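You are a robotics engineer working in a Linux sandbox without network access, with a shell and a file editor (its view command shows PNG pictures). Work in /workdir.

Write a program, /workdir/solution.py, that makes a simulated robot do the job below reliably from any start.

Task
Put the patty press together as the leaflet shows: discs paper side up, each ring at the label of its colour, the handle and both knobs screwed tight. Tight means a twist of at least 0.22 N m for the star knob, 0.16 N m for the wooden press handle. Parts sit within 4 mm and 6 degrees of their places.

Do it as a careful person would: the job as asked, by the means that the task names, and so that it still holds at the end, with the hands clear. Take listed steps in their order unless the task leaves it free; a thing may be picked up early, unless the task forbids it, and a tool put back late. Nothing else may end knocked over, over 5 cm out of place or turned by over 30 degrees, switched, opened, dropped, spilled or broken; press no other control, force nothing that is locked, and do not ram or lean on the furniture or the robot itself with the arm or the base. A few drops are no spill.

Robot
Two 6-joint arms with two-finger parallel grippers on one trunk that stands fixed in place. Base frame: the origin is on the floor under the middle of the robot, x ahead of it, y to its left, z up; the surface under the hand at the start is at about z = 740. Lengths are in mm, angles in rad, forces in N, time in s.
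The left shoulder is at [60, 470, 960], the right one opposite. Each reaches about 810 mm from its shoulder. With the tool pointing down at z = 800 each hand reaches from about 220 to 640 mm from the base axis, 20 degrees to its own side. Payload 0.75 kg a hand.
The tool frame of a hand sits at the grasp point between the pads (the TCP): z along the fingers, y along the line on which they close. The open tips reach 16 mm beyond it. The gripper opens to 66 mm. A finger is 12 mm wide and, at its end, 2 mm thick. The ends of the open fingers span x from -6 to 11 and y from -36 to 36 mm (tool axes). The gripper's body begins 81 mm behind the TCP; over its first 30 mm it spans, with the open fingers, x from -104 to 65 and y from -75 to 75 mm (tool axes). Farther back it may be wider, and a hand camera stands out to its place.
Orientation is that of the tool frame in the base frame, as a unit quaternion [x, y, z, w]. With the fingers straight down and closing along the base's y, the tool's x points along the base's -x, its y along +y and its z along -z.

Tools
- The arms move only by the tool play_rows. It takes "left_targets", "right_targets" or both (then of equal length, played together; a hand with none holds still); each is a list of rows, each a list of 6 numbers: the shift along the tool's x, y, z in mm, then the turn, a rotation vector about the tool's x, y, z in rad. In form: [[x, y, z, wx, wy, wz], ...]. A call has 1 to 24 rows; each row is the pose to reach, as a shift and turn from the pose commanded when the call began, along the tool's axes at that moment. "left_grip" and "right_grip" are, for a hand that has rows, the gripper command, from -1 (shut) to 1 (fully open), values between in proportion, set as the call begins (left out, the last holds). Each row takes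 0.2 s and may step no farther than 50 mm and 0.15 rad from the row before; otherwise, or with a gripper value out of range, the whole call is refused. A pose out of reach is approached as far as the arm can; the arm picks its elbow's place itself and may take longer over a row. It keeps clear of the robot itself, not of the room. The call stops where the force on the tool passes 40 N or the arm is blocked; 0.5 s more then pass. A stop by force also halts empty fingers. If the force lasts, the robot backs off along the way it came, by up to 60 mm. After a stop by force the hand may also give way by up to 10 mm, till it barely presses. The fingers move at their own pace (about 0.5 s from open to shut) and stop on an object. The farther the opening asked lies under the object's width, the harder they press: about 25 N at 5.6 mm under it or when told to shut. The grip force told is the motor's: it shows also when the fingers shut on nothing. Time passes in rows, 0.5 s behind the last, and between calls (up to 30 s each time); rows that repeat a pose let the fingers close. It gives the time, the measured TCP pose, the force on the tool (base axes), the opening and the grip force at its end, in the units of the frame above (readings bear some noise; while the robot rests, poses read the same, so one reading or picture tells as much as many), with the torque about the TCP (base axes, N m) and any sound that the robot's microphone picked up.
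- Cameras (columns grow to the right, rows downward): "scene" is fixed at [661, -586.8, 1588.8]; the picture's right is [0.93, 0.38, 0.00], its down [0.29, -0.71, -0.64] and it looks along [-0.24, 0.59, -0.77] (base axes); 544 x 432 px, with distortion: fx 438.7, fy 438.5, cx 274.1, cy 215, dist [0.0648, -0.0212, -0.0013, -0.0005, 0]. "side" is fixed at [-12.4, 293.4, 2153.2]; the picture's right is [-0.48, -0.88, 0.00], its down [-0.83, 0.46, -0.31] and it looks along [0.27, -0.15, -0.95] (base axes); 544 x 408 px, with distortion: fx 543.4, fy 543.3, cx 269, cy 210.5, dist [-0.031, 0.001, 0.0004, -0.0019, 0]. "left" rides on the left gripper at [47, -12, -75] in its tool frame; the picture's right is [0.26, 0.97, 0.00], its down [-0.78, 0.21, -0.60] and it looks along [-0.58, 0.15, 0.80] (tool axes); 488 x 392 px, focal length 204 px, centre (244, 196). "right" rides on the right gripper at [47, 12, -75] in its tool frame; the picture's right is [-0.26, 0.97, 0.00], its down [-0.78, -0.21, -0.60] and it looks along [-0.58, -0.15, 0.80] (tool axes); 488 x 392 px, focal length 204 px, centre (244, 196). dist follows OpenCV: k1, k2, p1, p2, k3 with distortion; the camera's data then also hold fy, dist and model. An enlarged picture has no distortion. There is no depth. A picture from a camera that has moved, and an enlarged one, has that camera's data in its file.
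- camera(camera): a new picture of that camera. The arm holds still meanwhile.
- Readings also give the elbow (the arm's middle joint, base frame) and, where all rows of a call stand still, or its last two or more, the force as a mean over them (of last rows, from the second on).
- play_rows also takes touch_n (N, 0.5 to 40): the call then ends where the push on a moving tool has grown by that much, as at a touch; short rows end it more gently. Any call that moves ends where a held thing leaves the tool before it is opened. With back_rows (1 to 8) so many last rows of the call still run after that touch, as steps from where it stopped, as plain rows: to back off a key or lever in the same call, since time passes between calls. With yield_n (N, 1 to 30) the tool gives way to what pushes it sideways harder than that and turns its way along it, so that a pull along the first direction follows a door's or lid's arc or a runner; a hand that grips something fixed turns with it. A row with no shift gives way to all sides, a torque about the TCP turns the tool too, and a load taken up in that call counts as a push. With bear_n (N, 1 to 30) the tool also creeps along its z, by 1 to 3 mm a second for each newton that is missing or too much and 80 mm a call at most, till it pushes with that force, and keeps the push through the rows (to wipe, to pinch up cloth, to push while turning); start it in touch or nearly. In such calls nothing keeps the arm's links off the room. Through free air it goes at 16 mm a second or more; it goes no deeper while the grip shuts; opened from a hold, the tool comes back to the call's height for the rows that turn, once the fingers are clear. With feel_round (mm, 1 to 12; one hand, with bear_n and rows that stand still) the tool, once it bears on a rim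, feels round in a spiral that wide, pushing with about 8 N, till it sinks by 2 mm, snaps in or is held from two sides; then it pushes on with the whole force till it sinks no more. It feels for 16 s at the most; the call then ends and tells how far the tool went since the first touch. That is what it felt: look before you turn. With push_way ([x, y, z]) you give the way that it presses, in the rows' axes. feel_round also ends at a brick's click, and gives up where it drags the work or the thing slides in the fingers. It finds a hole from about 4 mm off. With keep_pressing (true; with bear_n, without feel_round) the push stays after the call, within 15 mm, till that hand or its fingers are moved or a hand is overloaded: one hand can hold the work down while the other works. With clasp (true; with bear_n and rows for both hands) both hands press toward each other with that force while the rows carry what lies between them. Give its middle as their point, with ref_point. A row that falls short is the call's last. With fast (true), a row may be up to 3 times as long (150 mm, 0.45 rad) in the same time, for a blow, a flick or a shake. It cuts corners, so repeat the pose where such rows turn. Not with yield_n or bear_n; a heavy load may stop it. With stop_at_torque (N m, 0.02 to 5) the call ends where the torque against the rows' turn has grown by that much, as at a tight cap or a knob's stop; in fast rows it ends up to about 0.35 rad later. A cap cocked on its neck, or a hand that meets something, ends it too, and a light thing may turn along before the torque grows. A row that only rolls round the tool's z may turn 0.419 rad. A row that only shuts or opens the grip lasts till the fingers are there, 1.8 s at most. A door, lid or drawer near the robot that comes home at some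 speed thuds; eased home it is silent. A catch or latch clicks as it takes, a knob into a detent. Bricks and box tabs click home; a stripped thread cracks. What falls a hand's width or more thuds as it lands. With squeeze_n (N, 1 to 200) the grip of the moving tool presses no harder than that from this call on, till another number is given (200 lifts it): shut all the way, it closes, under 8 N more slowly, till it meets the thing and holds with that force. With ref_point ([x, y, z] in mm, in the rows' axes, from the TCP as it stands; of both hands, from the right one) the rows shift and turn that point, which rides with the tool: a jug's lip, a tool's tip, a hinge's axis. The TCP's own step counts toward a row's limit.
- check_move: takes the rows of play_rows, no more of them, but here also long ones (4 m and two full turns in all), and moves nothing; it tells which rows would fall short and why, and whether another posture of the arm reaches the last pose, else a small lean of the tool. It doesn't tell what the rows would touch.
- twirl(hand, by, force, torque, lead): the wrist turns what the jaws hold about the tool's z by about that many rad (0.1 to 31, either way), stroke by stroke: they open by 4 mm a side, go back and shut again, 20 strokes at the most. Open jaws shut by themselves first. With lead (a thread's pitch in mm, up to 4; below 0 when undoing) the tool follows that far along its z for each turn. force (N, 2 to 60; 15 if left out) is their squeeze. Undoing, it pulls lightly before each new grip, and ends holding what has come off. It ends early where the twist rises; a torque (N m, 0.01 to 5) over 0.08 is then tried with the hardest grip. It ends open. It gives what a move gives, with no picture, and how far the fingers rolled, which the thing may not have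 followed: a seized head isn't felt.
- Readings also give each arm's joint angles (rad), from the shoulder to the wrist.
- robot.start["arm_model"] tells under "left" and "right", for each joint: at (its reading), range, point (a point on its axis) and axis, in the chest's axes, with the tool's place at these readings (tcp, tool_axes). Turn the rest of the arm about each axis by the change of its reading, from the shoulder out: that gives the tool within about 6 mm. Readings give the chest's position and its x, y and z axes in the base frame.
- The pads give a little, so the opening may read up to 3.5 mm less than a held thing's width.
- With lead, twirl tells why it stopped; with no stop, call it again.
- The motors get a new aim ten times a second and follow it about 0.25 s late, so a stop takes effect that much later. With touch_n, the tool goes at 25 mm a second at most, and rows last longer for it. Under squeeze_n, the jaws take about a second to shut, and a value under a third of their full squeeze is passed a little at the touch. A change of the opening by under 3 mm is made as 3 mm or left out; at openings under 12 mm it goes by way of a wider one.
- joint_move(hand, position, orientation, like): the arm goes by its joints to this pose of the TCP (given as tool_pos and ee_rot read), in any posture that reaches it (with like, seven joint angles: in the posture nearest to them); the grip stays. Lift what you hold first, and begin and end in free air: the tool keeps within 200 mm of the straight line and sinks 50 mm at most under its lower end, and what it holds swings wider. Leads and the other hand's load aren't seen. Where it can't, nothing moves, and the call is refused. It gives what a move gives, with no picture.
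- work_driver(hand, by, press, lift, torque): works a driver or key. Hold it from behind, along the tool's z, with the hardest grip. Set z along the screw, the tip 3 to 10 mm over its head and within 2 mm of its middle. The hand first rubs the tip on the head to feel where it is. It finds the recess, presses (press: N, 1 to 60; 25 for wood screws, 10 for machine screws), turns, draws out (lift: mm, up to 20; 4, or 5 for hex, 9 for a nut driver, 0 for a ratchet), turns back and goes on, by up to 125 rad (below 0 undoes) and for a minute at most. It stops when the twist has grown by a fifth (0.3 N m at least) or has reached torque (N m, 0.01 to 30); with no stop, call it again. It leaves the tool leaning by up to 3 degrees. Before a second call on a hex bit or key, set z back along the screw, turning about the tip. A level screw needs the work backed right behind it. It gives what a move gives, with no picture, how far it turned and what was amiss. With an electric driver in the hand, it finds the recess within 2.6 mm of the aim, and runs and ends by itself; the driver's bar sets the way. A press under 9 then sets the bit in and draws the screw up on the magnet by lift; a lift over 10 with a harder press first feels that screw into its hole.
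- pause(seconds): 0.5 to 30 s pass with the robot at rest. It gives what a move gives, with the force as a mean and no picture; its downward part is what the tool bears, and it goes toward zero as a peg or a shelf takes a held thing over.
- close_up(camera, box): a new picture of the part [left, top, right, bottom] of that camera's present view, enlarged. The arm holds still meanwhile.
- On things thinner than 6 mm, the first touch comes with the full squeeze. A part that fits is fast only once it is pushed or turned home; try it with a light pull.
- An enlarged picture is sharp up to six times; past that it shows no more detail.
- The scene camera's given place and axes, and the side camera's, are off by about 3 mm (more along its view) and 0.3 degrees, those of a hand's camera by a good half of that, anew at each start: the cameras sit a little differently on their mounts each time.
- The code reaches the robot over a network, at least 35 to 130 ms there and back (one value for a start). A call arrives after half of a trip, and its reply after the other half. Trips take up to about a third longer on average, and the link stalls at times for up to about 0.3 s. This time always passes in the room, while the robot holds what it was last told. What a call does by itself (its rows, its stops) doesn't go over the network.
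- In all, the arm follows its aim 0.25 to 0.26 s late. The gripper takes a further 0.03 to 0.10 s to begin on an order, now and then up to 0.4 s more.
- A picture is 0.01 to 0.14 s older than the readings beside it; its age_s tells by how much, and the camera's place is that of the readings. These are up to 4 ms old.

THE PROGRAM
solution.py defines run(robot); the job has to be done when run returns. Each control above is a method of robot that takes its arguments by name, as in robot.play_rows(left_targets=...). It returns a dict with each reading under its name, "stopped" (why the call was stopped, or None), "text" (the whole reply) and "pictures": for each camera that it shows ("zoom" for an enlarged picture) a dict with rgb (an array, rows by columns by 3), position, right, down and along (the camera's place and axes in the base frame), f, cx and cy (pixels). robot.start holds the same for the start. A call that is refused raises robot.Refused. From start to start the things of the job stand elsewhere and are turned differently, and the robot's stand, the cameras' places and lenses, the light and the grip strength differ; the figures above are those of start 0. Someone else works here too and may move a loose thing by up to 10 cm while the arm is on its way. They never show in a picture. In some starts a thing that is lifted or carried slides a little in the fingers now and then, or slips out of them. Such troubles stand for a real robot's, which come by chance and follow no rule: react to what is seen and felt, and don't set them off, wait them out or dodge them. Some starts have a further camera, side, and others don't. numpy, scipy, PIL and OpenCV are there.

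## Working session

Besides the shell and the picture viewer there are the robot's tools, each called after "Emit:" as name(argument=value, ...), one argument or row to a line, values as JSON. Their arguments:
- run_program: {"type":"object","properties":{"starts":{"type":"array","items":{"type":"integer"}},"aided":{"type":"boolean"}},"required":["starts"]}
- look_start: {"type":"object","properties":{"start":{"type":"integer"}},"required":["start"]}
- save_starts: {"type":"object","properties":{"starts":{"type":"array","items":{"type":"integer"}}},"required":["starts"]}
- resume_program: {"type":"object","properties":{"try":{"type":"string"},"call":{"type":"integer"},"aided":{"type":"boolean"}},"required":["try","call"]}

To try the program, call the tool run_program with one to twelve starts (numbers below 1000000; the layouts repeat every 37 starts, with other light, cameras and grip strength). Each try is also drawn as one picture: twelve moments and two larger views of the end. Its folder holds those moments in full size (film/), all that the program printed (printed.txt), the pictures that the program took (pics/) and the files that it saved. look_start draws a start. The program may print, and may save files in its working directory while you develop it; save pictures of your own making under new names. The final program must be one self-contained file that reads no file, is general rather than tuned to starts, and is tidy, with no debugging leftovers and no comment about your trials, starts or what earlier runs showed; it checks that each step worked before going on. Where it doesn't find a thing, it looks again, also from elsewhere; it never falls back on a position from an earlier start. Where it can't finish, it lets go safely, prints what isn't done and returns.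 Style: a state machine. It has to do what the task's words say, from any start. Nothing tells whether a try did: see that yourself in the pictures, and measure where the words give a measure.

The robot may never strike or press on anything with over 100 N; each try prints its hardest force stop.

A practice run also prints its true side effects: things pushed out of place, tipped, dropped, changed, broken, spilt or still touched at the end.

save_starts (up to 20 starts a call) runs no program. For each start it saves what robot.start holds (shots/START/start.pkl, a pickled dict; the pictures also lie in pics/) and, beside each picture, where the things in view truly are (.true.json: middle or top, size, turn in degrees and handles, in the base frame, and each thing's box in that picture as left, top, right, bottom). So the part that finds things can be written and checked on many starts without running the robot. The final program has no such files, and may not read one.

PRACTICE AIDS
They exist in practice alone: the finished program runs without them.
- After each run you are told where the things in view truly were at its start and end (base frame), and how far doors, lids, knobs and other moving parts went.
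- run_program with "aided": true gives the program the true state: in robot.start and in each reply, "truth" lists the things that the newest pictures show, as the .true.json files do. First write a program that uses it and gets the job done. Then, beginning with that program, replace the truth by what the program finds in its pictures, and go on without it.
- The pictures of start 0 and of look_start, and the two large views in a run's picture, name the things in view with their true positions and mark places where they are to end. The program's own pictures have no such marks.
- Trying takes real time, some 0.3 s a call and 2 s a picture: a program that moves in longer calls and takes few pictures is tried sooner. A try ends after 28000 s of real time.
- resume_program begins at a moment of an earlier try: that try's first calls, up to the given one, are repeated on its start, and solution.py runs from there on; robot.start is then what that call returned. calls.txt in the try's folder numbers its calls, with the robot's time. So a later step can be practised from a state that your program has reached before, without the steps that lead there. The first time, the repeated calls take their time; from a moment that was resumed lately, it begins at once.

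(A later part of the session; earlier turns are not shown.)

```bash
cd /workdir && cat src/g_find.py src/h_world.py
```

```text
# ---------------------------------------------------------------------------
# Finding things in pictures
# ---------------------------------------------------------------------------

class Chart:
    """The directions of a picture's edges, laid flat on a level plane."""

    def __init__(self, picture, height, coarse=1.0):
        eye = picture.place[:3, 3]
        self.cell = coarse * (eye[2] - height) / 190
        reach = 1.7 * (eye[2] - height)
        self.origin = np.maximum(eye[:2] - reach, REGION[0])
        xs, ys = map(np.arange, self.origin, np.minimum(eye[:2] + reach, REGION[1]), [self.cell] * 2)
        pixels = picture.project(np.stack(np.broadcast_arrays(xs, ys[:, None], height), -1))
        flat = picture.sample(pixels, cv2.GaussianBlur(picture.smooth, (0, 0), 0.4 * coarse))
        dx, dy = (cv2.Sobel(flat, cv2.CV_32F, *d, scale=0.125) for d in ((1, 0), (0, 1)))
        share = picture.shows(pixels, 2) / ((dx * dx + dy * dy).sum(2) + 25)
        self.fields = [cv2.GaussianBlur((f.sum(2) * share).astype(np.float32), (0, 0), 0.6)
                       for f in (dx * dx - dy * dy, 2 * dx * dy)]

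    def match(self, points, tangents):
        """How well edge points, given from a middle, fit at each cell."""
        cells = np.round(points[:, :2] / self.cell).astype(int)
        half = np.abs(cells).max(0)
        angle = 2 * np.arctan2(tangents[:, 0], -tangents[:, 1])
        score = 0
        for field, part in zip(self.fields, (np.cos(angle), np.sin(angle))):
            kernel = np.zeros(2 * half[::-1] + 1, np.float32)
            np.add.at(kernel, tuple((cells + half).T[::-1]), part / len(cells))
            score = score + cv2.filter2D(field, -1, kernel, borderType=cv2.BORDER_CONSTANT)
        return score


chart_of = functools.lru_cache(maxsize=12)(Chart)


def guesses(picture, shape, rest, yaws, height, most, coarse, least):
    """Poses, rest shifted and turned by one of yaws, at which the edges near a height seem to be in the picture."""
    eye = apply(inv(rest), rest[:3, 3] + 3000 * UP)
    rows = shape.edges(eye)
    rows = rows[~shape.hides(rows[:, :3], eye) & (np.abs(apply(rest, rows[:, :3])[:, 2] - height) < 5)]
    chart = chart_of(picture, height, coarse)
    poses = [upright((0, 0, 0), yaw) @ rest for yaw in yaws]
    scores = np.array([chart.match(apply(T, rows[:, :3]), rows[:, 3:6] @ T[:3, :3].T) for T in poses])
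    best = scores.max(0)
    window = np.ones((2 * round(8 / chart.cell) + 1,) * 2)
    peaks = sorted(np.argwhere((best > least) & (best >= cv2.dilate(best, window))), key=lambda p: -best[tuple(p)])
    return [shifted(poses[scores[:, row, column].argmax()], (*(chart.origin + chart.cell * np.array([column, row])), 0))
            for row, column in peaks[:most]]


def search(pictures, shape, prior, starts=(), others=(), reach=12.0):
    """The best fit within about reach pixels of the unenlarged picture from any start."""
    starts = sweep(pictures[0], shape, list(starts) or [prior.T], reach * pictures[0].f / WIDE_F, others)
    return max((refine(pictures, shape, prior, T, others, 8.0) for T in [prior.T] + starts), key=lambda f: f.count)


def colours_in(picture, pixels):
    """Brightness, warmth and greenness against the table's, for an array of rows of pixels."""
    red, green, blue = np.log((picture.sample(pixels) + 4) / picture.table).transpose(2, 0, 1)
    return np.stack([(red + green + blue) / 3, red - blue, green - (red + blue) / 2], -1)


def colours_at(picture, points, shape, T):
    """The colours at a shape's points, as far as they are in view."""
    pixels = picture.project(apply(T, points[~shape.hides(points, apply(inv(T), picture.place[:3, 3]))]))
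    pixels = pixels[picture.shows(pixels)]
    return colours_in(picture, pixels[None])[0] if len(pixels) else np.full((1, 3), np.nan)


def is_table(colours):
    return (np.abs(colours) < (0.55, 0.13, 0.07)).all(-1)


class Leaflet:
    """The leaflet on its stand, found by votes for its pale margin."""

    SHAPE, SLANT = leaflet_shape(), pose((0, 0, TABLE + 5), rot(29.6 * DEG * EY))
    FRONT = Shape().box((-4, -220, 0), (-4, 220, 305)).skin(4.0)
    SKIN = np.vstack([FRONT, apply(inv(SLANT) @ upright((294, 0, 0), math.pi) @ SLANT, FRONT)])
    PLACES = np.stack(np.meshgrid(np.arange(440, 800, 8.0), np.arange(-360, 261, 12.0), 0.0), -1).reshape(-1, 3)
    YAWS = np.arange(-21, 22, 3) * DEG

    def __init__(self):
        self.votes, self.pictures, self.T = np.zeros((len(self.YAWS), len(self.PLACES))), [], None

    def take_in(self, picture):
        red, _, blue = np.log(picture.smooth + 4).transpose(2, 0, 1)
        pale = 2 * red - blue
        rows = self.SHAPE.edges(None)[::3]
        for votes, yaw in zip(self.votes, self.YAWS):
            inner, outer = (picture.project(apply(upright((0, 0, 0), yaw) @ self.SLANT, rows[:, :3] + step * rows[:, 6:9])
                                            + self.PLACES[:, None]) for step in (-7, 9))
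            rise = np.clip(picture.sample(inner, pale) - picture.sample(outer, pale), -0.35, 0.35)
            votes += (rise * (picture.shows(inner) & picture.shows(outer))).sum(1)
        self.pictures.append(picture)
        yaw, place = np.unravel_index(self.votes.argmax(), self.votes.shape)
        T = upright(self.PLACES[place], self.YAWS[yaw]) @ self.SLANT
        fit = refine(self.pictures, self.SHAPE, Fit(T, scatter(8, 2, 0.015, 0.04)))
        self.T = fit.T if self.votes.max() > 17 else None


class Ground:
    """The outline of the blue table top."""

    CELL = 6.0
    POINTS = np.stack(np.meshgrid(*map(np.arange, *REGION, (CELL, CELL)), TABLE, indexing="ij"), -1)[:, :, 0]

    def __init__(self):
        self.blue, self.outline = np.zeros(self.POINTS.shape[:2], np.uint8), None

    def take_in(self, picture):
        eye, pixels = picture.place[:3, 3], picture.project(self.POINTS)
        near = norm(self.POINTS - eye, axis=-1) < 1.9 * (eye[2] - TABLE)
        self.blue |= near & picture.shows(pixels) & is_table(colours_in(picture, pixels))
        _, labels, stats, _ = cv2.connectedComponentsWithStats(cv2.morphologyEx(self.blue, cv2.MORPH_OPEN, np.ones((4, 4))))
        areas = np.r_[0, stats[1:, cv2.CC_STAT_AREA]]
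        points = self.POINTS[areas[labels] > areas.max() / 6]
        if len(points):
            self.outline = cv2.convexHull(points[:, :2].astype(np.float32))[:, 0]

    def depth(self, point):
        """How far a point lies within the table's edge."""
        return cv2.pointPolygonTest(self.outline, (float(point[0]), float(point[1])), True)

# ---------------------------------------------------------------------------
# What is known of the table
# ---------------------------------------------------------------------------

@dataclass(eq=False)
class Thing:
    """A loose part; merit tells how well it was seen."""
    kind: Kind
    T: np.ndarray
    merit: float = 1.0

    @property
    def middle(self):
        return apply(self.T, (0, 0, self.kind.height / 2))

    @property
    def stands(self):
        return self.T[2, 2] > 0.9

    def overlaps(self, other):
        a, b = (thing.T @ pose((0, 0, thing.kind.height / 2)) for thing in (self, other))
        spines = [apply(T, np.linspace(-140, 140, 29)[:, None] * EX * (thing.kind is BAR))[:, :2]
                  for T, thing in ((a, self), (b, other))]
        return norm(spines[0][:, None] - spines[1], axis=2).min() < max(0.8 * (self.kind.radius + other.kind.radius), 22)


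def lying(kind):
    """The pose of a part on its side at the origin, for those that can lie."""
    rise = 8.5 * DEG if kind is HANDLE else 0.0
    height = 16.3 if kind is HANDLE else kind.radius
    return pose((0, 0, TABLE + height), rot((math.pi / 2 - rise) * EY)) @ pose((0, 0, -kind.height / 2))


def resting(thing):
    """The nearest pose in which a part rests on the table."""
    kind, T = thing.kind, thing.T
    if thing.stands:
        return upright((*T[:2, 3], TABLE), heading(T[:, 0]))
    return upright((*thing.middle[:2], 0), heading(T[:, 2])) @ lying(kind)


def rests(kind, fallen):
    """Ways in which a part may be met with: pose, turns about the vertical, height of its plainest edges."""
    standing = (pose((0, 0, TABLE)), kind.yaws if kind in (BAR, KNOB) else (0.0,), TABLE + kind.rim)
    on_side = (lying(kind), np.arange(0, 360 if kind is HANDLE else 180, 15) * DEG, TABLE + kind.radius)
    if kind is HANDLE:
        return [on_side, standing]
    return [standing, on_side] if fallen and kind in (SLEEVE, SPRING) else [standing]


def on_table(picture, thing):
    """Whether the picture has the part's colour on it and the bare table round it."""
    kind, T = thing.kind, thing.T
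    colour = np.median(colours_at(picture, kind.skin, kind.shape, T), axis=0)
    if not all(low < value < high for value, (low, high) in zip(colour, kind.looks)):
        return False
    shadow = apply(T, kind.skin)[:, :2]
    ways = np.array([level(angle)[:2] for angle in np.arange(0, 360, 10) * DEG])
    fringe = np.c_[shadow[(shadow @ ways.T).argmax(0)] + 7 * ways, np.full(len(ways), TABLE)]
    if kind is BAR:
        fringe = apply(T, [(x, y, 0) for x in range(-150, 151, 15) for y in (-24, 24)])
    return is_table(colours_at(picture, apply(inv(T), fringe), kind.shape, T)).mean() > 0.42


def sightings(picture, kinds, fallen):
    """The parts of these kinds that a wide picture shows on the table, best first."""
    found = []
    for kind in kinds:
        coarse = 2.0 if kind is BAR else 1.0
        for rest, yaws, height in rests(kind, fallen):
            starts = guesses(picture, kind.shape, rest, yaws, height, 30, coarse, 0.2)
            for T in [T for T in starts if on_table(picture, Thing(kind, T))][:6]:
                fit = refine([picture], kind.shape, Fit(T, scatter(3, 2, 0.01, 0.08)), None, (), 4 * coarse)
                sharp = picture.f / norm(fit.T[:3, 3] - picture.place[:3, 3])
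                thing = Thing(kind, fit.T, fit.support ** 3 * fit.shown * math.sqrt(sharp))
                if fit.support > 0.75 and fit.shown > 0.5 and on_table(picture, thing):
                    found.append(thing)
    return sorted(found, key=lambda thing: -thing.merit)


@dataclass(eq=False)
class Slot:
    """A place in the press. Heights are those of the part's foot over the plate."""
    name: str
    kind: Kind
    x: float
    entry: float            # where the part first meets what takes it
    seat: float             # where it ends
    twist: float = 0.0      # N m to which it is screwed
    filled: bool = False
    tight: bool = False
    tries: int = 0

    @property
    def done(self):
        return self.filled and (self.tight or not self.twist)


def leaflet_steps():
    pins = [(f"at the {colour} label", x) for colour, x in LABEL_X.items()]
    posts = [("on the red side's post", -POST_X), ("on the green side's post", POST_X)]
    return ([Slot("disc " + where, DISC, x, PIN_TOP, 0) for where, x in pins]
            + [Slot(kind.name, kind, LABEL_X[colour], 9, 0) for colour, kind in RINGS.items()]
            + [Slot("follower " + where, FOLLOWER, x, 26, 9) for where, x in pins]
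            + [Slot("sleeve " + where, SLEEVE, x, POST_TOP, 0) for where, x in posts]
            + [Slot("bar", BAR, 0, POST_TOP, 46), Slot("handle", HANDLE, 0, 70, 58, 0.3)]
            + [Slot("spring " + where, SPRING, x, POST_TOP, 58) for where, x in posts]
            + [Slot("knob " + where, KNOB, x, POST_TOP, 88, 0.4) for where, x in posts])


class Room:
    """A map of how high things stand, in several copies that are widened by growing margins."""

    CELL, MARGINS = 2.0, np.array([2, 4, 8, 14, 22])
    STAND_FRONT, STAND_TOP, NEIGHBOURS = 184.0, 840.0, 105.0

    def __init__(self, clouds, outline):
        self.size = ((REGION[1] - REGION[0]) / self.CELL).astype(int)
        heights = np.full(self.size, TABLE, np.float32)
        points = np.vstack(clouds)
        np.maximum.at(heights, self.cells(points), points[:, 2])
        x, y = (low + self.CELL * np.arange(count) for low, count in zip(REGION[0], self.size))
        heights[x < self.STAND_FRONT] = self.STAND_TOP
        heights[:, (y < outline[:, 1].min() - self.NEIGHBOURS) | (y > outline[:, 1].max() + self.NEIGHBOURS)] = TABLE + 130
        self.maps = np.array([cv2.dilate(heights, cv2.getStructuringElement(cv2.MORPH_ELLIPSE, (m + 1, m + 1)))
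                              for m in self.MARGINS.tolist()])

    def cells(self, points):
        return tuple(np.clip(np.round((points[:, :2] - REGION[0]) / self.CELL).astype(int), 0, self.size - 1).T)

    def clearance(self, points, upward=1.0):
        """The widest margin that all points keep: sideways, and by the share `upward` also above things."""
        rows, columns = self.cells(points)
        free = (points[:, 2] >= self.maps[:, rows, columns] + upward * self.MARGINS[:, None]).all(1)
        return int((self.MARGINS * free).max())


class World:
    def __init__(self, calibration):
        self.calibration, self.leaflet, self.ground = calibration, Leaflet(), Ground()
        self.things, self.slots, self.has_base = [], leaflet_steps(), False

    def place_of(self, slot, height=None):
        return self.calibration.base @ pose((slot.x, 0, slot.seat if height is None else height))

    def assembled(self, without=None):
        return [(slot.kind, self.place_of(slot)) for slot in self.slots if slot.filled and slot is not without]

    def occluders(self, without=None):
        return [(kind.shape, T, 1.0) for kind, T in self.assembled(without)]

    def wanted(self):
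        """The kinds of the parts that aren't in the press yet, one entry for each part."""
        return [slot.kind for slot in self.slots if not slot.filled]

    def missing(self):
        wanted = self.wanted()
        return [kind for kind in dict.fromkeys(wanted) if sum(t.kind is kind for t in self.things) < wanted.count(kind)]

    def room(self, without=None):
        solids = [(BASE, self.calibration.base)] + self.assembled(without)
        solids += [(thing.kind, thing.T) for thing in self.things if thing is not without]
        return Room([apply(T, kind.skin) for kind, T in solids] + [apply(self.leaflet.T, Leaflet.SKIN)],
                    self.ground.outline)

    def find_base(self, hand, picture):
        """Looks for the base all over a wide picture."""
        fits, back = [], inv(self.calibration.base)
        for guess in guesses(picture, BASE.shape, pose((0, 0, TABLE + PLATE)), BASE.yaws, TABLE + PLATE, 8, 2.2, 0.15):
            for T in (guess, guess @ upright((0, -16, 0), math.pi)):
                others = [(shape, T @ back @ place, margin) for shape, place, margin in self.occluders()]
                prior = self.calibration.expect(hand, T, scatter(8, 0.2, 0.001, 0.06))
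                fits.append(refine([picture], BASE.shape, prior, None, others, 10))
        best = max(fits, key=lambda fit: fit.support * fit.count, default=None)
        if best is None or best.support < 0.72 or best.count < 100:
            return False
        self.calibration.put_base(best.T, 10, 0.05)
        self.has_base = True
        return self.track_base(hand, [picture])

    def track_base(self, hand, pictures, others=()):
        """Corrects the calibration by the base, if the pictures show it near where it is expected."""
        prior = self.calibration.expect(hand, self.calibration.base, scatter(0.01, 0.2, 0.001, 0.0001), True)
        others, camera = self.occluders() + list(others), pictures[0].place
        if np.trace(prior.spread[3:, 3:]) > 0.03 ** 2:
            starts = [turned(prior.T, roll * DEG * camera[:3, 2], camera[:3, 3]) for roll in (-6, -3, 0, 3, 6)]
            fit = search(pictures, BASE.shape, prior, starts, others, 30)
        else:
            fit = search(pictures, BASE.shape, prior, (), others, 10)
        if fit.support < 0.7 or fit.count < 80:
            return False
        self.calibration.learn(hand, prior, fit, True)
        for picture in pictures:
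            hand.placed(picture)
        return True

    def mask(self, picture):
        """Masks the press and the leaflet."""
        base = self.calibration.base
        picture.cover(apply(base, BASE.skin[BASE.skin[:, 2] <= 0]))
        for sign in (-1, 1):
            picture.cover(apply(base, [(sign * POST_X + x, y, z) for x in (-6, 6) for y in (-6, 6) for z in (0, POST_TOP)]))
        for kind, T in self.assembled():
            picture.cover(apply(T, kind.skin))
        if self.leaflet.T is not None:
            picture.cover(apply(self.leaflet.T, Leaflet.SHAPE.edges(None)[:, :3]))

    def scan(self, hand, picture, fallen=False):
        """Brings the list of loose parts up to date with a wide picture that the hand has just taken."""
        self.mask(picture)
        self.things = [thing for thing in self.things if not is_gone(picture, thing)]
        seen, met = sightings(picture, dict.fromkeys(self.wanted()), fallen), []
        for new in seen:
            if any(new.overlaps(thing) for thing in met):
                continue
            met.append(new)
            known = [thing for thing in self.things if thing.overlaps(new)]
            if len(known) == 1 and known[0].kind is new.kind and known[0].stands == new.stands:
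                if new.merit > 0.8 * known[0].merit or norm(new.middle - known[0].middle) > 15:
                    known[0].T, known[0].merit = new.T, new.merit
                continue
            new = confirmed(hand, new, [rival for rival in seen if rival.overlaps(new)])
            if new is not None:
                self.things = [thing for thing in self.things if not thing.overlaps(new)] + [new]


def is_gone(picture, thing):
    """Whether a picture has the bare table where a part was."""
    if picture.shows(picture.project(apply(thing.T, thing.kind.skin))).mean() < 0.8:
        return False
    colours = colours_at(picture, thing.kind.skin, thing.kind.shape, thing.T)
    return (is_table(colours) & (colours[:, 0] > -0.35)).mean() > 0.85


def confirmed(hand, thing, rivals):
    """The one of some overlapping sightings that an enlarged picture bears out, if any."""
    picture = hand.look_closely(thing.kind, thing.T)
    fits = [(search([picture], rival.kind.shape, Fit(rival.T, scatter(4, 3, 0.015, 0.15)), spins(rival.kind, rival.T), (), 4),
             rival) for rival in rivals[:4]]
    fit, best = max(fits, key=lambda pair: pair[0].support * pair[0].shown ** 0.5 / pair[1].kind.sure)
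    return Thing(best.kind, fit.T, best.merit) if fit.support > best.kind.sure else None


def spins(kind, T):
    """The turns of a part about its axis that a search has to try."""
    return [T] if kind is BAR else [T @ upright((0, 0, 0), yaw) for yaw in kind.yaws]
```

```bash
cd /workdir && cat src/i_plan.py
```

```text
# ---------------------------------------------------------------------------
# Planning: which hand takes a part, how it leans, and where the part is set down between
# ---------------------------------------------------------------------------

LEANS = (0, 8, 16, 23, 30, 36, 42, 48, 53, 58, 70, 82, 95, 110, 122, -15, -30, -40, -55, -70, -82, -95, -110, -122)
SPIN = 15 * DEG
RELAY_COST = 3.0


def pad_of(kind):
    """The point of the tool that comes to lie on a part's axis."""
    depth = {DISC: 3.5, BAR: 4.5}.get(kind, 8.0)
    return np.array([3.4 - 0.2 * depth, 0, 15.7 - depth])


def grasp(kind, lean):
    """The tool's pose on a part, in the part's axes; lean is in degrees."""
    R, pad = pointing(0, lean * DEG), pad_of(kind)
    tips = (np.array([(-1.6, 0, 15.7), (8.3, 0, 15.7)]) - pad) @ R[2]
    return pose(max(kind.grip, 1.5 - tips.min()) * UP - R @ pad, R)


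def opening(kind):
    return min(OPEN, kind.width + 18)


@functools.cache
def fingers(kind):
    return finger_skin(opening(kind))


@dataclass
class Way:
    """A pose of a hand on a part."""
    hand: Hand
    lean: float
    tool: np.ndarray
    cost: float


def cost_of(hand, kind, tool, room, lift):
    """How awkward a pose of the tool is, and that pose raised by lift; infinite if it won't do."""
    if tool[2, 2] > -0.5:
        return math.inf
    postures = [hand.angles_for(T) for T in (tool, shifted(tool, lift * UP))]
    slack = min(map(hand.link.slack, postures))
    if slack < 0.08:
        return math.inf
    body, tips = room.clearance(apply(tool, GRIPPER_BODY)), room.clearance(apply(tool, fingers(kind)), 0)
    if body < 4 or tips < 2:
        return math.inf
    lean, (_, _, _, twist, _, roll) = math.acos(-tool[2, 2]), np.abs(postures[0])
    return (10 * max(0, 0.3 - slack) + 8 / body + 5 / tips - 0.6
            + 1.6 * lean ** 2 + 0.3 * twist + 0.1 * roll ** 2)


def spins_for(kind, T, free):
    """Turns about a part's axis from which it may be held; free, where the part's own turn is still open."""
    if T[2, 2] < 0.7:
        down = heading(-T[2, :3])
        return np.array([down, down + math.pi])
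    if kind is BAR:
        return np.array([0, math.pi])
    if kind is KNOB and not free:
        return np.arange(6) * 60 * DEG
    return np.arange(24) * SPIN - heading(T[:, 0])


def costs_round(hand, kind, T, lean, spins, room, lift):
    tools = [T @ upright((0, 0, 0), spin) @ grasp(kind, lean) for spin in spins]
    return tools, np.array([cost_of(hand, kind, tool, room, lift) for tool in tools])


def ways(hands, kind, T, room, free=False, lift=45.0, turning=False, only=None):
    """The best way to hold a part at T for each hand and lean; if turning, with room to turn it clockwise."""
    found = {}
    for hand in hands:
        if norm(T[:3, 3] - hand.link.shoulder) > 810:
            continue
        for lean in LEANS:
            if (only is not None and (hand, lean) not in only) or (T[2, 2] > 0.95 and abs(lean) > 60):
                continue
            tools, costs = costs_round(hand, kind, T, lean, spins_for(kind, T, free), room, lift)
            if turning:
                costs = np.max([np.roll(costs, k) for k in range(4)], axis=0)
            if np.isfinite(costs.min()):
                found[hand, lean] = Way(hand, lean, tools[costs.argmin()], costs.min())
    return found


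@dataclass
class Move:
    """A pick and a put; spot is the part's pose on the table, or None if it goes into the press."""
    pick: Way = None
    put: Way = None
    spot: np.ndarray = None
    cost: float = math.inf


def joined(picks, puts, spot=None):
    moves = [Move(way, puts[key], spot, way.cost + puts[key].cost) for key, way in picks.items() if key in puts]
    return min(moves, key=lambda move: move.cost, default=Move())


def free_spots(world, room, kind, reachers):
    """Points of the table with room for a part, the roomy ones that are handy for two hands first."""
    low, high = world.ground.outline.min(0), world.ground.outline.max(0)
    rim = np.array([level(angle) for angle in np.arange(0, 2 * math.pi, 0.15)])
    spots = []
    for x in np.arange(low[0], high[0], 10.0):
        for y in np.arange(low[1], high[1], 10.0):
            spot = np.array([x, y, TABLE])
            reach = [norm(spot - hand.link.shoulder) for hand in reachers]
            if max(reach) < 760 and world.ground.depth(spot) > kind.radius / 2 + 18 and room.clearance(spot[None], 0) >= 22:
                margin = room.clearance(spot + max(kind.radius, 22) * rim, 0)
                if margin >= 4:
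                    spots.append((sum(max(0, r - 560) ** 2 for r in reach) + 1e5 / margin
                                  + 20 * norm(spot - world.calibration.base[:3, 3]), x, y))
    kept = []
    for _, x, y in sorted(spots):
        if all(math.hypot(x - other[0], y - other[1]) > 35 for other in kept):
            kept.append(np.array([x, y, 0]))
    return kept


def plan_move(world, hands, thing, slot):
    """The next move that brings a part to its slot: straight there, or by way of the table."""
    kind, room, place = thing.kind, world.room(thing), world.place_of(slot)
    picks = ways(hands, kind, thing.T, room)
    puts = ways(hands, kind, place, room, True, slot.entry - slot.seat + 30, slot.twist > 0)
    best = joined(picks, puts)
    if not picks or not puts or kind is BAR:
        return best
    cheapest = [min(found.values(), key=lambda way: way.cost) for found in (picks, puts)]
    least = sum(way.cost for way in cheapest) + RELAY_COST
    spots = free_spots(world, room, kind, [way.hand for way in cheapest]) if best.cost > least else []
    for count, spot in enumerate(spots[:30]):
        if count >= 6 and np.isfinite(best.cost):
            break
        T = pose(spot + TABLE * UP)
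        there = ways(hands, kind, T, room, True, only={*picks, *puts})
        move = joined(picks, there, T)
        move.cost += joined(there, puts).cost + RELAY_COST
        best = min(best, move, key=lambda m: m.cost)
    return best if np.isfinite(best.cost) or thing.stands else plan_turn(hands, kind, picks, spots, room)


def plan_turn(hands, kind, picks, spots, room):
    """A move that lays a lying part down anew, so that it can be stood up from there."""
    best = Move()
    for count, spot in enumerate(spots[:30]):
        if count >= 3 and np.isfinite(best.cost):
            break
        standing = ways(hands, kind, pose(spot + TABLE * UP), room, True)
        for yaw in np.arange(0, 360, 30) * DEG:
            T = upright(spot, yaw) @ lying(kind)
            there = ways(hands, kind, T, room, only={*picks, *standing})
            move = joined(picks, there, T)
            move.cost += joined(there, standing).cost
            best = min(best, move, key=lambda m: m.cost)
    return best


def plan_strokes(hand, kind, T, room):
    """Cost, lean, first turn of the tool about a standing part, and span of the strokes that screw it down best."""
    spins, best = np.arange(0, 2 * math.pi - 0.01, SPIN), (math.inf, None, 0, 0)
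    for lean in [lean for lean in LEANS if 0 <= lean <= 50]:
        tools, costs = costs_round(hand, kind, upright(T[:3, 3]), lean, spins, room, 5.0)
        rolls = [hand.angles_for(tool)[5] for tool in tools]
        for first in range(len(spins)):
            worst = costs[first]
            for count in range(1, 17):
                worst = max(worst, costs[first - count])
                if not np.isfinite(worst) or abs(rolls[first - count] - rolls[first - count + 1]) > 1:
                    break
                if count >= 4:
                    best = min(best, (worst + 16 / count, lean, spins[first], count * SPIN), key=lambda b: b[0])
    return best


def viewpoints(hand, point, room, distance=190.0):
    """Poses from which the hand's camera has a clear view of a point, the handiest first."""
    found = []
    for lean in (0, 15, 30, 45):
        for turn in (0, -0.6, 0.6, -1.2, 1.2):
            R = pointing(heading(point - hand.link.shoulder) + turn, lean * DEG)
            tool = pose(point - R @ (hand.mount[:3, 3] + distance * np.array([-0.25, 0, 0.97])), R)
            gripper = apply(tool, np.vstack([GRIPPER_BODY, finger_skin(OPEN)]))
            if hand.link.slack(hand.angles_for(tool)) > 0.12 and room.clearance(gripper) >= 14:
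                found.append((lean + 25 * abs(turn), tool))
    return [tool for _, tool in sorted(found, key=lambda f: f[0])]


def regrasp(kind, T, way):
    """The grasp with a way's lean on a part at T that is turned most like the way's."""
    tools = [T @ upright((0, 0, 0), spin) @ grasp(kind, way.lean) for spin in spins_for(kind, T, False)]
    return min(tools, key=lambda tool: apart(tool, way.tool)[1])


def hover_over(tool, room, points, height=65.0):
    """A pose straight over a tool's pose, and one beside that from which the camera looks down on it."""
    back = max(0.0, -tool[2, 0] - 0.25) * 1.4 * height * level(heading(tool[:, 2]))
    for up in np.arange(height, height + 130, 10):
        over, beside = shifted(tool, up * UP), shifted(tool, up * UP - back)
        if room.clearance(apply(beside, points)) >= 8:
            return over, beside
    return (shifted(tool, height * UP),) * 2


def route(hand, target, room, points):
    """Postures that take the hand to target with points (tool axes) well over all that stands between."""
    start, best, widest = hand.T, None, 2
    for draw_in in (0, 120):
        for height in np.arange(max(start[2, 3], target[2, 3]), 1100, 20):
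            stops = [pose((*T[:2, 3], height), T[:3, :3]) for T in (start, target)]
            if draw_in:
                middle = hand.pose_at(np.mean([hand.angles_for(T) for T in stops], axis=0))
                stops.insert(1, shifted(middle, draw_in * level(heading(hand.link.shoulder - middle[:3, 3]))))
            if min(hand.link.slack(hand.angles_for(T)) for T in stops) < -0.02:
                continue
            margin = 22
            for q in (q for pair in zip(stops, stops[1:]) for q in hand.arc(*pair, 14.0)):
                cloud = apply(hand.pose_at(q), points)
                margin = min(margin, room.clearance(cloud) if cloud[:, 2].min() > TABLE + 50 else 0)
                if margin <= widest:
                    break
            if margin > widest:
                best, widest = stops, margin
            if widest >= 14:
                break
        if widest >= 14:
            break
    if best is None:
        raise Trouble("there is no clear way for the " + hand.side + " hand")
    return (hand.line(start, best[0], 20.0) + [q for pair in zip(best, best[1:]) for q in hand.arc(*pair)]
            + hand.line(best[-1], target, 20.0))
```

```bash
cd /workdir && cat src/j_job.py; cat mk; cat exp/spy.py
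```

```text
# ---------------------------------------------------------------------------
# The job
# ---------------------------------------------------------------------------

class State(Enum):
    SURVEY = auto()     # look over the table with both hands' cameras
    CHOOSE = auto()     # take the leaflet's next step and plan a move for it
    SEARCH = auto()     # look for a missing part from other places
    APPROACH = auto()   # go over the part and see that it is still there
    GRASP = auto()
    CARRY = auto()
    INSERT = auto()
    SET_DOWN = auto()   # put the part on the table, for the other hand or another grip
    SCREW = auto()
    VERIFY = auto()     # see that the part sits in its place
    RECOVER = auto()
    FINISH = auto()     # let go, draw back and tell what isn't done
    END = auto()


PARK = (310, 480, 1020, 0, 0)
LOOKOUTS = ((360, 170, 960, -15, 18), (400, 120, 960, -42, -5), (420, 270, 970, -20, -18), (380, 400, 970, 0, -22))
MORE_LOOKOUTS = ((380, 90, 960, -55, 40), (330, 260, 1000, -25, 25), (380, 300, 1020, -10, 5))
PITCH = 1.5


def station(hand, x, y, z, yaw, lean):
    """A pose that is given for the left hand, mirrored for the right one."""
    sign = 1 if hand.side == "left" else -1
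    return pose((x, sign * y, z), pointing(sign * yaw * DEG, lean * DEG))


class Job:
    def __init__(self, robot):
        self.robot, self.calibration = robot, Calibration()
        self.hands = [Hand(robot, side, self.calibration) for side in ("right", "left")]
        self.world = World(self.calibration)
        self.hand = self.hands[0]                       # the one at work; the other is parked
        self.slot = self.thing = self.move = None       # the step, its part and the plan for it
        self.held = None                                # the part's pose in tool axes while it is held
        self.troubles = 0

    def run(self):
        state = State.SURVEY
        while state is not State.END:
            try:
                state = getattr(self, state.name.lower())()
            except (Trouble, self.robot.Refused) as trouble:
                print(f"{state.name.lower()} ({self.slot.name if self.slot else 'start'}): {trouble}")
                self.troubles += 1
                state = State.END if state is State.FINISH else State.RECOVER if self.troubles < 6 else State.FINISH

    # -- Moving ------------------------------------------------------------

    def outline(self):
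        """Points of the working hand and what it holds, in tool axes."""
        load = [] if self.held is None else [apply(self.held, self.thing.kind.skin)]
        return np.vstack([GRIPPER_BODY, finger_skin(self.hand.width), *load])

    def travel(self, target):
        self.hand.follow(route(self.hand, target, self.world.room(), self.outline()))

    def work_with(self, hand):
        if hand is not self.hand:
            self.travel(station(self.hand, *PARK))
            self.hand = hand

    # -- Looking -----------------------------------------------------------

    def load(self):
        """What the hand holds, as something that hides other things."""
        return [] if self.held is None else [(self.thing.kind.shape, self.hand.T @ self.held, 2.0)]

    def look_round(self, fallen=False):
        """Takes a wide picture and notes what it shows of the base and the loose parts."""
        hand, picture = self.hand, self.hand.look()
        if self.world.has_base:
            self.world.track_base(hand, [picture], self.load())
        if self.held is not None:
            picture.cover(apply(hand.T @ self.held, self.thing.kind.skin))
        self.world.scan(hand, picture, fallen)

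    def see_base(self, *closer):
        """Measures where the base is, from a new wide picture and any enlarged ones."""
        hand, world = self.hand, self.world
        pictures = [hand.look(), *closer]
        if world.track_base(hand, pictures, self.load()):
            return
        self.calibration.loosen_base(5, 0.03)
        if not (world.track_base(hand, pictures[:1], self.load()) or world.find_base(hand, pictures[0])):
            raise Trouble("the base isn't seen")

    def locate(self, kind, T, own, others=(), on_base=False):
        """A part's pose from an enlarged picture; own is the covariance of where it was thought to be."""
        hand = self.hand
        prior = self.calibration.expect(hand, T, own, on_base)
        fit = search([hand.look_closely(kind, T)], kind.shape, prior, spins(kind, T), others, 8)
        if fit.support < kind.sure or fit.count < 25:
            raise Trouble(f"the {kind.name} isn't seen where it should be")
        return self.calibration.learn(hand, prior, fit, on_base)

    def see_held(self, target=()):
        """Measures how the part sits in the fingers; returns the picture, which also shows the target's points."""
        hand, kind = self.hand, self.thing.kind
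        if abs(hand.width - kind.width) > 6:
            raise Trouble(f"the {kind.name} isn't in the fingers")
        picture = hand.look_at(np.vstack([apply(self.held, kind.skin), *(apply(inv(hand.T), p) for p in target)]))
        others = [(shape, inv(hand.T) @ T, margin) for shape, T, margin in self.world.occluders()]
        fit = search([picture], kind.shape, Fit(self.held, scatter(1.2, 1.2, 0.03, 0.03)), (), others, 5)
        if fit.support < kind.sure:
            raise Trouble(f"the {kind.name} has shifted in the fingers")
        self.held = fit.T
        return hand.placed(picture)

    # -- States ------------------------------------------------------------

    def survey(self):
        world = self.world
        for hand in self.hands:
            hand.sweep_to(station(hand, *PARK), width=OPEN)
        for lookouts in (LOOKOUTS, MORE_LOOKOUTS):
            for hand in self.hands:
                for lookout in lookouts:
                    hand.sweep_to(station(hand, *lookout))
                    hand.measured = hand.measured or hand.find_mount()
                    picture = hand.look()
                    if not (world.has_base and world.track_base(hand, [picture])) and not world.has_base:
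                        world.find_base(hand, picture)
                    world.ground.take_in(picture)
                    world.leaflet.take_in(picture)
                    world.scan(hand, picture)
                hand.sweep_to(station(hand, *PARK))
            if world.has_base and world.leaflet.T is not None:
                return State.CHOOSE
        print("The base or the leaflet isn't found.")
        return State.FINISH

    def choose(self):
        slot = next((slot for slot in self.world.slots if not slot.done), None)
        if slot is None:
            return State.FINISH
        if slot is not self.slot:
            self.slot, self.troubles = slot, 0
        slot.tries += 1
        if slot.tries > 14:
            return State.FINISH
        if slot.filled:
            return State.SCREW
        things = [thing for thing in self.world.things if thing.kind is slot.kind]
        plans = [(plan_move(self.world, self.hands, thing, slot), thing) for thing in things]
        self.move, self.thing = min(plans, key=lambda plan: plan[0].cost, default=(Move(), None))
        return State.APPROACH if np.isfinite(self.move.cost) else State.SEARCH

    def search(self):
        world, kind = self.world, self.slot.kind
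        known = sum(thing.kind is kind for thing in world.things)
        low, high = world.ground.outline.min(0), world.ground.outline.max(0)
        points = [np.array([x, y, TABLE]) for x in np.linspace(low[0] + 50, high[0] - 130, 3)
                  for y in np.linspace(low[1] + 60, high[1] - 60, 6)]
        while points:
            point = points.pop(np.argmin([norm(point - self.hand.T[:3, 3]) for point in points]))
            hand = min(self.hands, key=lambda h: norm(point - h.link.shoulder))
            for tool in viewpoints(hand, point, world.room())[:1]:
                self.work_with(hand)
                self.travel(tool)
                self.look_round(fallen=True)
            if sum(thing.kind is kind for thing in world.things) > known:
                return State.CHOOSE
        print(f"No {kind.name} is found that a hand can take.")
        return State.FINISH

    def approach(self):
        pick, thing = self.move.pick, self.thing
        self.work_with(pick.hand)
        self.hand.grip(opening(thing.kind))
        planned = thing.middle
        over, beside = hover_over(pick.tool, self.world.room(), self.outline())
        self.travel(beside)
        self.look_round(fallen=not thing.stands)
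        if thing not in self.world.things or norm(thing.middle - planned) > 10:
            return State.CHOOSE
        pick.tool = regrasp(thing.kind, thing.T, pick)
        if np.isinf(cost_of(self.hand, thing.kind, pick.tool, self.world.room(thing), 30)):
            return State.CHOOSE
        return State.GRASP

    def grasp(self):
        hand, thing, kind, pick = self.hand, self.thing, self.thing.kind, self.move.pick
        pad, loose = pad_of(kind), 0.004 if thing.stands else 0.03
        gap = apply(thing.T, kind.skin)[:, 2].max() + 7 - apply(pick.tool, fingers(kind))[:, 2].min()
        for _ in range(3):
            hand.come_down_to(shifted(pick.tool, gap * UP))
            thing.T = self.locate(kind, resting(thing), scatter(4, 100 * loose, loose, 0.2))
            pick.tool = regrasp(kind, resting(thing), pick)
            if norm(change(hand.T, pick.tool)[:2]) < 4 and apart(hand.T, pick.tool)[1] < 0.06:
                break
        target = apply(pick.tool, pad)
        if hand.trim(pad, target) > 2:
            raise Trouble("the hand doesn't settle over the " + kind.name)
        hand.rise(target[2] - apply(hand.T, pad)[2], 6.0)
        if (above := apply(hand.T, pad)[2] - target[2]) > 1.5:
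            hand.rise(-max(above, 2.5), 6.0)
        if apply(hand.T, pad)[2] - target[2] > 3:
            raise Trouble("the fingers don't get down beside the " + kind.name)
        hand.grip(0)
        if abs(hand.width - kind.width) > 6:
            raise Trouble(f"the fingers haven't got the {kind.name}")
        self.world.things.remove(thing)
        self.held = inv(hand.T) @ thing.T
        self.held[1, 3] -= apply(self.held, kind.grip * UP)[1]
        hand.rise(30, 10.0)
        self.see_held()
        return State.CARRY

    def goal(self, height):
        """The pose that the held part is to have at a height over where it first meets its place."""
        if self.move.spot is not None:
            return shifted(self.move.spot, height * UP)
        return self.world.place_of(self.slot, self.slot.entry + height)

    def tool_for(self, goal):
        """The planned pose of the tool, corrected so that the held part comes to lie at goal."""
        R = self.move.put.tool[:3, :3]
        R = rot(swing(R @ self.held[:3, 2], goal[:3, 2])) @ R
        if self.thing.kind is BAR:
            R = rot(wrap(2 * (heading(goal[:, 0]) - heading(R @ self.held[:3, 0]))) / 2 * UP) @ R
        return pose(goal[:3, 3] - R @ self.held[:3, 3], R)

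    def carry(self):
        self.travel(self.tool_for(self.goal(70 if self.slot.entry < 50 or self.move.spot is not None else 40)))
        self.see_held()
        if self.move.spot is None:
            self.see_base()
            return State.INSERT
        self.look_round()
        return State.SET_DOWN

    def insert(self):
        hand, slot, kind = self.hand, self.slot, self.thing.kind
        for offset in ((0, 0), (0, 0), (1.5, 0), (-1.5, 0), (0, 1.5), (0, -1.5)):
            for _ in range(3):
                hand.come_down_to(self.tool_for(self.goal(6)))
                self.see_base(self.see_held([apply(self.goal(-8), kind.skin[kind.skin[:, 2] < 1])]))
                miss = change(hand.T, self.tool_for(self.goal(6)))
                if norm(miss[:2]) < 3.5 and norm(miss[3:]) < 0.035:
                    break
            way = (self.held[:3, 0], heading(self.tool_for(self.goal(0))[:3, :3] @ self.held[:3, 0])) if kind is BAR else None
            hand.trim(self.held[:3, 3], apply(self.goal(0), (*offset, 0)), 0.4, way)
            end = slot.entry - 4 if slot.twist else slot.seat
            above = hand.lower(self.held[:3, 3], self.world.place_of(slot, end)[2, 3])
            self.calibration.loosen_base(0.5, 0.003)
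            if above < 2.2:
                break
            hand.rise(self.goal(14)[2, 3] - (hand.T @ self.held)[2, 3] + 4, 10.0)
        else:
            raise Trouble(f"the {kind.name} doesn't go in")
        slot.filled = True
        if slot.twist:
            hand.circle(self.held[:3, 3], -40 * DEG, 0)
        self.let_go()
        return State.SCREW if slot.twist else State.VERIFY

    def set_down(self):
        hand, thing = self.hand, self.thing
        hand.come_down_to(self.tool_for(self.goal(8)))
        hand.lower(self.held[:3, 3], self.goal(0)[2, 3])
        thing.T = hand.T @ self.held
        self.world.things.append(thing)
        self.let_go()
        return State.CHOOSE

    def let_go(self):
        """Opens the fingers and goes up to where the camera looks down on the part."""
        hand = self.hand
        hand.grip(min(OPEN, hand.width + 13))
        self.held = None
        hand.glide(*hover_over(hand.T, self.world.room(), self.outline()), step=12.0)

    def screw(self):
        slot, kind, world = self.slot, self.slot.kind, self.world
        room, others = world.room(), world.occluders(slot)
        plans = [(plan_strokes(hand, kind, world.place_of(slot), room), hand) for hand in self.hands]
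        (cost, lean, first, span), hand = min(plans, key=lambda plan: plan[0][0] + (plan[1] is not self.hand))
        if lean is None:
            raise Trouble(f"no hand can turn the {kind.name}")
        self.work_with(hand)
        hand.grip(opening(kind))
        pad, T = pad_of(kind), world.place_of(slot, slot.entry - 4)
        start = upright(T[:3, 3], first) @ grasp(kind, lean)
        self.travel(hover_over(start, room, self.outline(), 45)[1])
        self.see_base()
        T = self.locate(kind, T, scatter(0.5, 4, 0.01, 0.3), others, True)
        if kind is KNOB:
            back = (first - heading(T[:, 0]) + 8 * DEG) % (60 * DEG) - 8 * DEG
            first, span = first - back, max(1, (span - back + 8 * DEG) // (60 * DEG)) * 60 * DEG
        height = T[2, 3] - world.calibration.base[2, 3]
        hand.come_down_to(upright(world.place_of(slot, height)[:3, 3], first) @ grasp(kind, lean))
        stops = 0
        for _ in range(math.ceil(14 * 2 * math.pi / span)):
            target = world.place_of(slot, height + kind.grip)[:3, 3]
            hand.trim(pad, target, 1.2)
            hand.grip(0)
            if abs(hand.width - kind.width) > 7:
                raise Trouble(f"the fingers haven't got the {kind.name}")
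            begin, rest = hand.T, hand.aim
            try:
                hand.circle(pad, -span, 2 + PITCH * span / (2 * math.pi), 0.04 if height < slot.seat + 2 else 0.1,
                            stop_at_torque=slot.twist)
                stops = 0
            except Stopped:
                stops += 1
            turn = (heading(begin[:, 1]) - heading(hand.T[:, 1]) + 0.3) % (2 * math.pi) - 0.3
            if stops == 2:
                slot.tight = True
                self.let_go()
                return State.VERIFY
            hand.grip(opening(kind))
            if kind is KNOB:
                turn = round(turn / (60 * DEG)) * 60 * DEG
            height -= PITCH * turn / (2 * math.pi)
            if turn > 0.1:
                hand.circle(pad, turn, hand.aim[2, 3] - rest[2, 3] + begin[2, 3] - (target - begin[:3, :3] @ pad)[2]
                            + PITCH * turn / (2 * math.pi), 0.12)
            height = self.locate(kind, world.place_of(slot, height), scatter(0.5, 1.5, 0.01, 0.3), others, True)[2, 3] - TABLE - PLATE
        raise Trouble(f"the {kind.name} doesn't get tight")

    def verify(self):
        slot, world = self.slot, self.world
        self.see_base()
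        T = self.locate(slot.kind, world.place_of(slot), scatter(1.5, 2, 0.03, 0.02 if slot.kind is BAR else 0.3),
                        world.occluders(slot), True)
        off = inv(world.place_of(slot)) @ T
        if norm(off[:3, 3]) > 3.5 or off[2, 2] < math.cos(5.5 * DEG):
            raise Trouble(f"the {slot.kind.name} doesn't sit in its place")
        return State.CHOOSE

    def recover(self):
        return State.FINISH

    def finish(self):
        undone = [slot.name for slot in self.world.slots if not slot.done]
        print("Not done: " + ", ".join(undone[:1]) if undone else "The press is put together.")
        if undone:
            return State.END
        self.travel(station(self.hand, *PARK))
        return State.END


def run(robot):
    Job(robot).run()
#!/bin/bash
# mk            -> final file;  mk spy [extra files] -> with logging;  mk resume RUN CALL [extra files]
cd /workdir; cat src/[a-y]_*.py > solution.py
if [ "$1" = spy ]; then shift; cat exp/spy.py "$@" >> solution.py; fi
if [ "$1" = resume ]; then cat exp/spy.py "${@:4}" >> solution.py
python3 - "$2" "$3" >> solution.py <<'P'
import pickle,sys
L=pickle.load(open('runs/'+sys.argv[1]+'/log.pkl','rb')); n=int(sys.argv[2])
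print('RESUME=pickle.loads(%r)'%pickle.dumps((L['snaps'][n],{k:v for k,v in L['start'].items() if k!='truth'},n)))
P
fi
python3 -m py_compile solution.py


# ===== development only =====
import pickle, time, traceback, sys
np.set_printoptions(precision=1, suppress=True, linewidth=200)
PICS=[]; NOTES=open('notes.txt','w'); FITS=[]
def note(*a):
    print(*a,file=NOTES,flush=True)
class Spy:
    def __init__(s,robot): s.robot=robot; s.start=robot.start; s.Refused=robot.Refused; s.truth=robot.start.get('truth'); s.hands={}; s.tag=''; s.n=0; s.clock=0
    def __getattr__(s,name):
        f=getattr(s.robot,name)
        def call(**kw):
            s.n+=1; r=f(**kw); s.clock=r.get('clock',s.clock)
            if name in('camera','close_up'):
                s.truth=r.get('truth'); h=s.hands.get(kw['camera']); d=dict(list(r['pictures'].values())[0]); d['rgb']=cv2.imencode('.jpg',d['rgb'],[1,97,cv2.IMWRITE_JPEG_SAMPLING_FACTOR,cv2.IMWRITE_JPEG_SAMPLING_FACTOR_444])[1]
                PICS.append(dict(n=s.n,tag=s.tag,cam=kw['camera'],data=d,truth=s.truth,**(dict(T=h.T,q=h.q,mount=h.mount,width=h.width,base=h.calibration.base) if h else {})))
            else:
                if r.get('stopped'): note('   STOP',s.n,r['stopped'])
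                for l in r['text'].split('\n'):
                    if 'ound' in l or 'heard' in l: note('   SOUND',s.n,l[-200:])
            return r
        return call
_picture=Hand.picture
def picture(s,data):
    p=_picture(s,data); p.index=len(PICS)-1; return p
Hand.picture=picture
MOVES=[]
_send=Hand.send
def send(s,commands,width=None,**o):
    m=dict(n=SPY.n,side=s.side,c0=s.command,q0=s.q,commands=np.array(commands),tag=SPY.tag,by=sys._getframe(1).f_code.co_name,by2=sys._getframe(2).f_code.co_name,load=JOB.held is not None and JOB.thing.kind.name); MOVES.append(m)
    try: _send(s,commands,width,**o)
    finally: m.update(q=s.q,F=s.force,M=s.torque,width=s.width,clock=SPY.clock)
Hand.send=send
KINDS=[DISC,*RINGS.values(),FOLLOWER,SLEEVE,BAR,HANDLE,SPRING,KNOB,BASE]
def true_of(kind,T):
    c=[t for t in (SPY.truth or []) if all(w in t['name'].split() for w in kind.name.split())]
    m=apply(T,(0,-8,43) if kind is BASE else (0,0,kind.height/2))
    if not c: return ''
    t=min(c,key=lambda t:norm(np.array(t['centre'])-m)); return 'err %s tilt %s'%(m-t['centre'],t['tilt'])
_search=search
def search(pictures,shape,prior,starts=(),others=(),reach=12.0):
    f=_search(pictures,shape,prior,starts,others,reach); k=[k for k in KINDS if k.shape is shape][0]
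    names=[([q.name for q in KINDS if q.shape is o[0]][0],o[1],o[2]) for o in others]
    FITS.append(dict(pics=[(p.index,p.place.copy()) for p in pictures],kind=k.name,prior=(prior.T,prior.spread),T=f.T,others=names,support=f.support,starts=list(starts),reach=reach,by=sys._getframe(1).f_code.co_name))
    note('   fit%d'%(len(FITS)-1),sys._getframe(1).f_code.co_name,k.name,'sup %.2f n %d'%(f.support,f.count),change(prior.T,f.T)*[1,1,1,57,57,57]); return f
def wrapm(cls,name,after):
    f=getattr(cls,name)
    def g(s,*a,**k):
        r=f(s,*a,**k); after(s,r,*a,**k); return r
    setattr(cls,name,g)
def rel(T): return apply(inv(JOB.calibration.base),T[:3,3])
wrapm(Job,'locate',lambda s,r,kind,*a,**k:note('      at',r[:3,3],rel(r),true_of(kind,r)))
wrapm(Job,'see_held',lambda s,r,*a,**k:note('      held',s.held[:3,3],'w',s.hand.width,true_of(s.thing.kind,s.hand.T@s.held)))
wrapm(Job,'see_base',lambda s,r,*a,**k:note('      base',true_of(BASE,s.calibration.base),'' if s.held is None else '| held '+true_of(s.thing.kind,s.hand.T@s.held)))
MM=[1,1,1,57,57,57]
def counted(name,fmt):
    f=getattr(Hand,name)
    def g(s,*a,**k):
        n=SPY.n; r=f(s,*a,**k); note('      '+name,SPY.n-n,'calls',*fmt(s,r,*a,**k)); return r
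    setattr(Hand,name,g)
counted('come_down_to',lambda s,r,T:(change(s.T,T)*MM,))
STEPS=[]
wrapm(Hand,'steer',lambda s,r,T,p,*a:STEPS.append(s.miss(T,p)))
counted('lower',lambda s,r,T,p,*a,**k:(s.miss(T,p)*MM,rel(s.T@pose(p)),'' if k.get('guided') else ' '.join('%.1f'%norm(m[:2]) for m in STEPS),STEPS.clear() or ''))
counted('circle',lambda s,r,T,p,a,*b,**k:('%d'%(a/DEG),rel(s.T@pose(p)),'F',s.force,'Mz %.2f w %.1f'%(s.torque@s.T[:3,2],s.width)))
wrapm(Job,'choose',lambda s,r:r is State.APPROACH and note('   plan',s.move.pick.hand.side,s.move.pick.lean,'%.1f %.1f'%(s.move.pick.cost,s.move.put.cost),s.thing.middle,None if s.move.spot is None else s.move.spot[:3,3]))
wrapm(Job,'survey',lambda s,r:note('   found',[(t.kind.name,*t.middle[:2].astype(int).tolist()) for t in s.world.things],'missing',[k.name for k in s.world.missing()]))
def dump(job):
    w=job.world; idx=lambda l,x:None if x is None else l.index(x)
    way=lambda y:y and (y.hand.side,y.lean,y.tool,y.cost)
    return dict(cal=(job.calibration.x,job.calibration.P),hands=[{k:v for k,v in vars(h).items() if k not in('robot','calibration','link','reply')} for h in job.hands],hand=job.hands.index(job.hand),
      things=[(t.kind.name,t.T,t.merit) for t in w.things],slots=[{k:v for k,v in vars(s).items() if k in('filled','tight','tries')} for s in w.slots],slot=idx(w.slots,job.slot),leaflet=w.leaflet.T,outline=w.ground.outline,held=job.held,
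      thing=job.thing and (job.thing.kind.name,job.thing.T,w.things.index(job.thing) if job.thing in w.things else None),move=job.move and (way(job.move.pick),way(job.move.put),job.move.spot,job.move.cost))
def restore(job,d):
    w=job.world; K={k.name:k for k in KINDS}; H={h.side:h for h in job.hands}; job.calibration.x,job.calibration.P=d['cal']
    for h,v in zip(job.hands,d['hands']): vars(h).update(v)
    job.hand=job.hands[d['hand']]; w.things=[Thing(K[n],T,m) for n,T,m in d['things']]; w.has_base=True; w.leaflet.T=d['leaflet']; w.ground.outline=d['outline']; job.held=d['held']
    for s,v in zip(w.slots,d['slots']): vars(s).update(v)
    job.slot=None if d['slot'] is None else w.slots[d['slot']]
    if d['thing']: job.thing=Thing(K[d['thing'][0]],d['thing'][1]) if d['thing'][2] is None else w.things[d['thing'][2]]
    if d['move']: job.move=Move(*[y and Way(H[y[0]],*y[1:]) for y in d['move'][:2]],*d['move'][2:])
SNAPS={}
def wrap_state(name):
    f=getattr(Job,name)
    def g(s):
        SPY.tag=name+' '+(s.slot.name[:12] if s.slot else ''); note('[%d] %s'%(SPY.n,SPY.tag),'t=%.0f cpu=%.0f'%(SPY.clock,time.process_time()))
        SNAPS.setdefault(SPY.n,pickle.dumps((name,dump(s))))
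        if STOP(s,name): return State.END
        try: return f(s)
        except Trouble as e: note('   TROUBLE',e); raise
    setattr(Job,name,g)
for st in State:
    if st is not State.END: wrap_state(st.name.lower())
STOP=lambda job,name:False
RESUME=None
def run(robot):
    global SPY,JOB
    SPY=Spy(robot)
    if RESUME: SPY.start=dict(robot.start,**RESUME[1]); SPY.n=RESUME[2]
    JOB=job=Job(SPY); SPY.hands={h.side:h for h in job.hands}
    try:
        if RESUME:
            name,d=pickle.loads(RESUME[0]); restore(job,d); Job.survey=lambda s:State[name.upper()]
        job.run()
    except Exception: note(traceback.format_exc()); print(traceback.format_exc()[-600:])
    finally:
        pickle.dump(dict(pics=PICS,fits=FITS,snaps=SNAPS,moves=MOVES,start={k:v for k,v in SPY.start.items() if k not in('pictures','text')}),open('log.pkl','wb'))
        print('calls',SPY.n,'cpu %.0f'%time.process_time(),'done',sum(s.done for s in job.world.slots))
```

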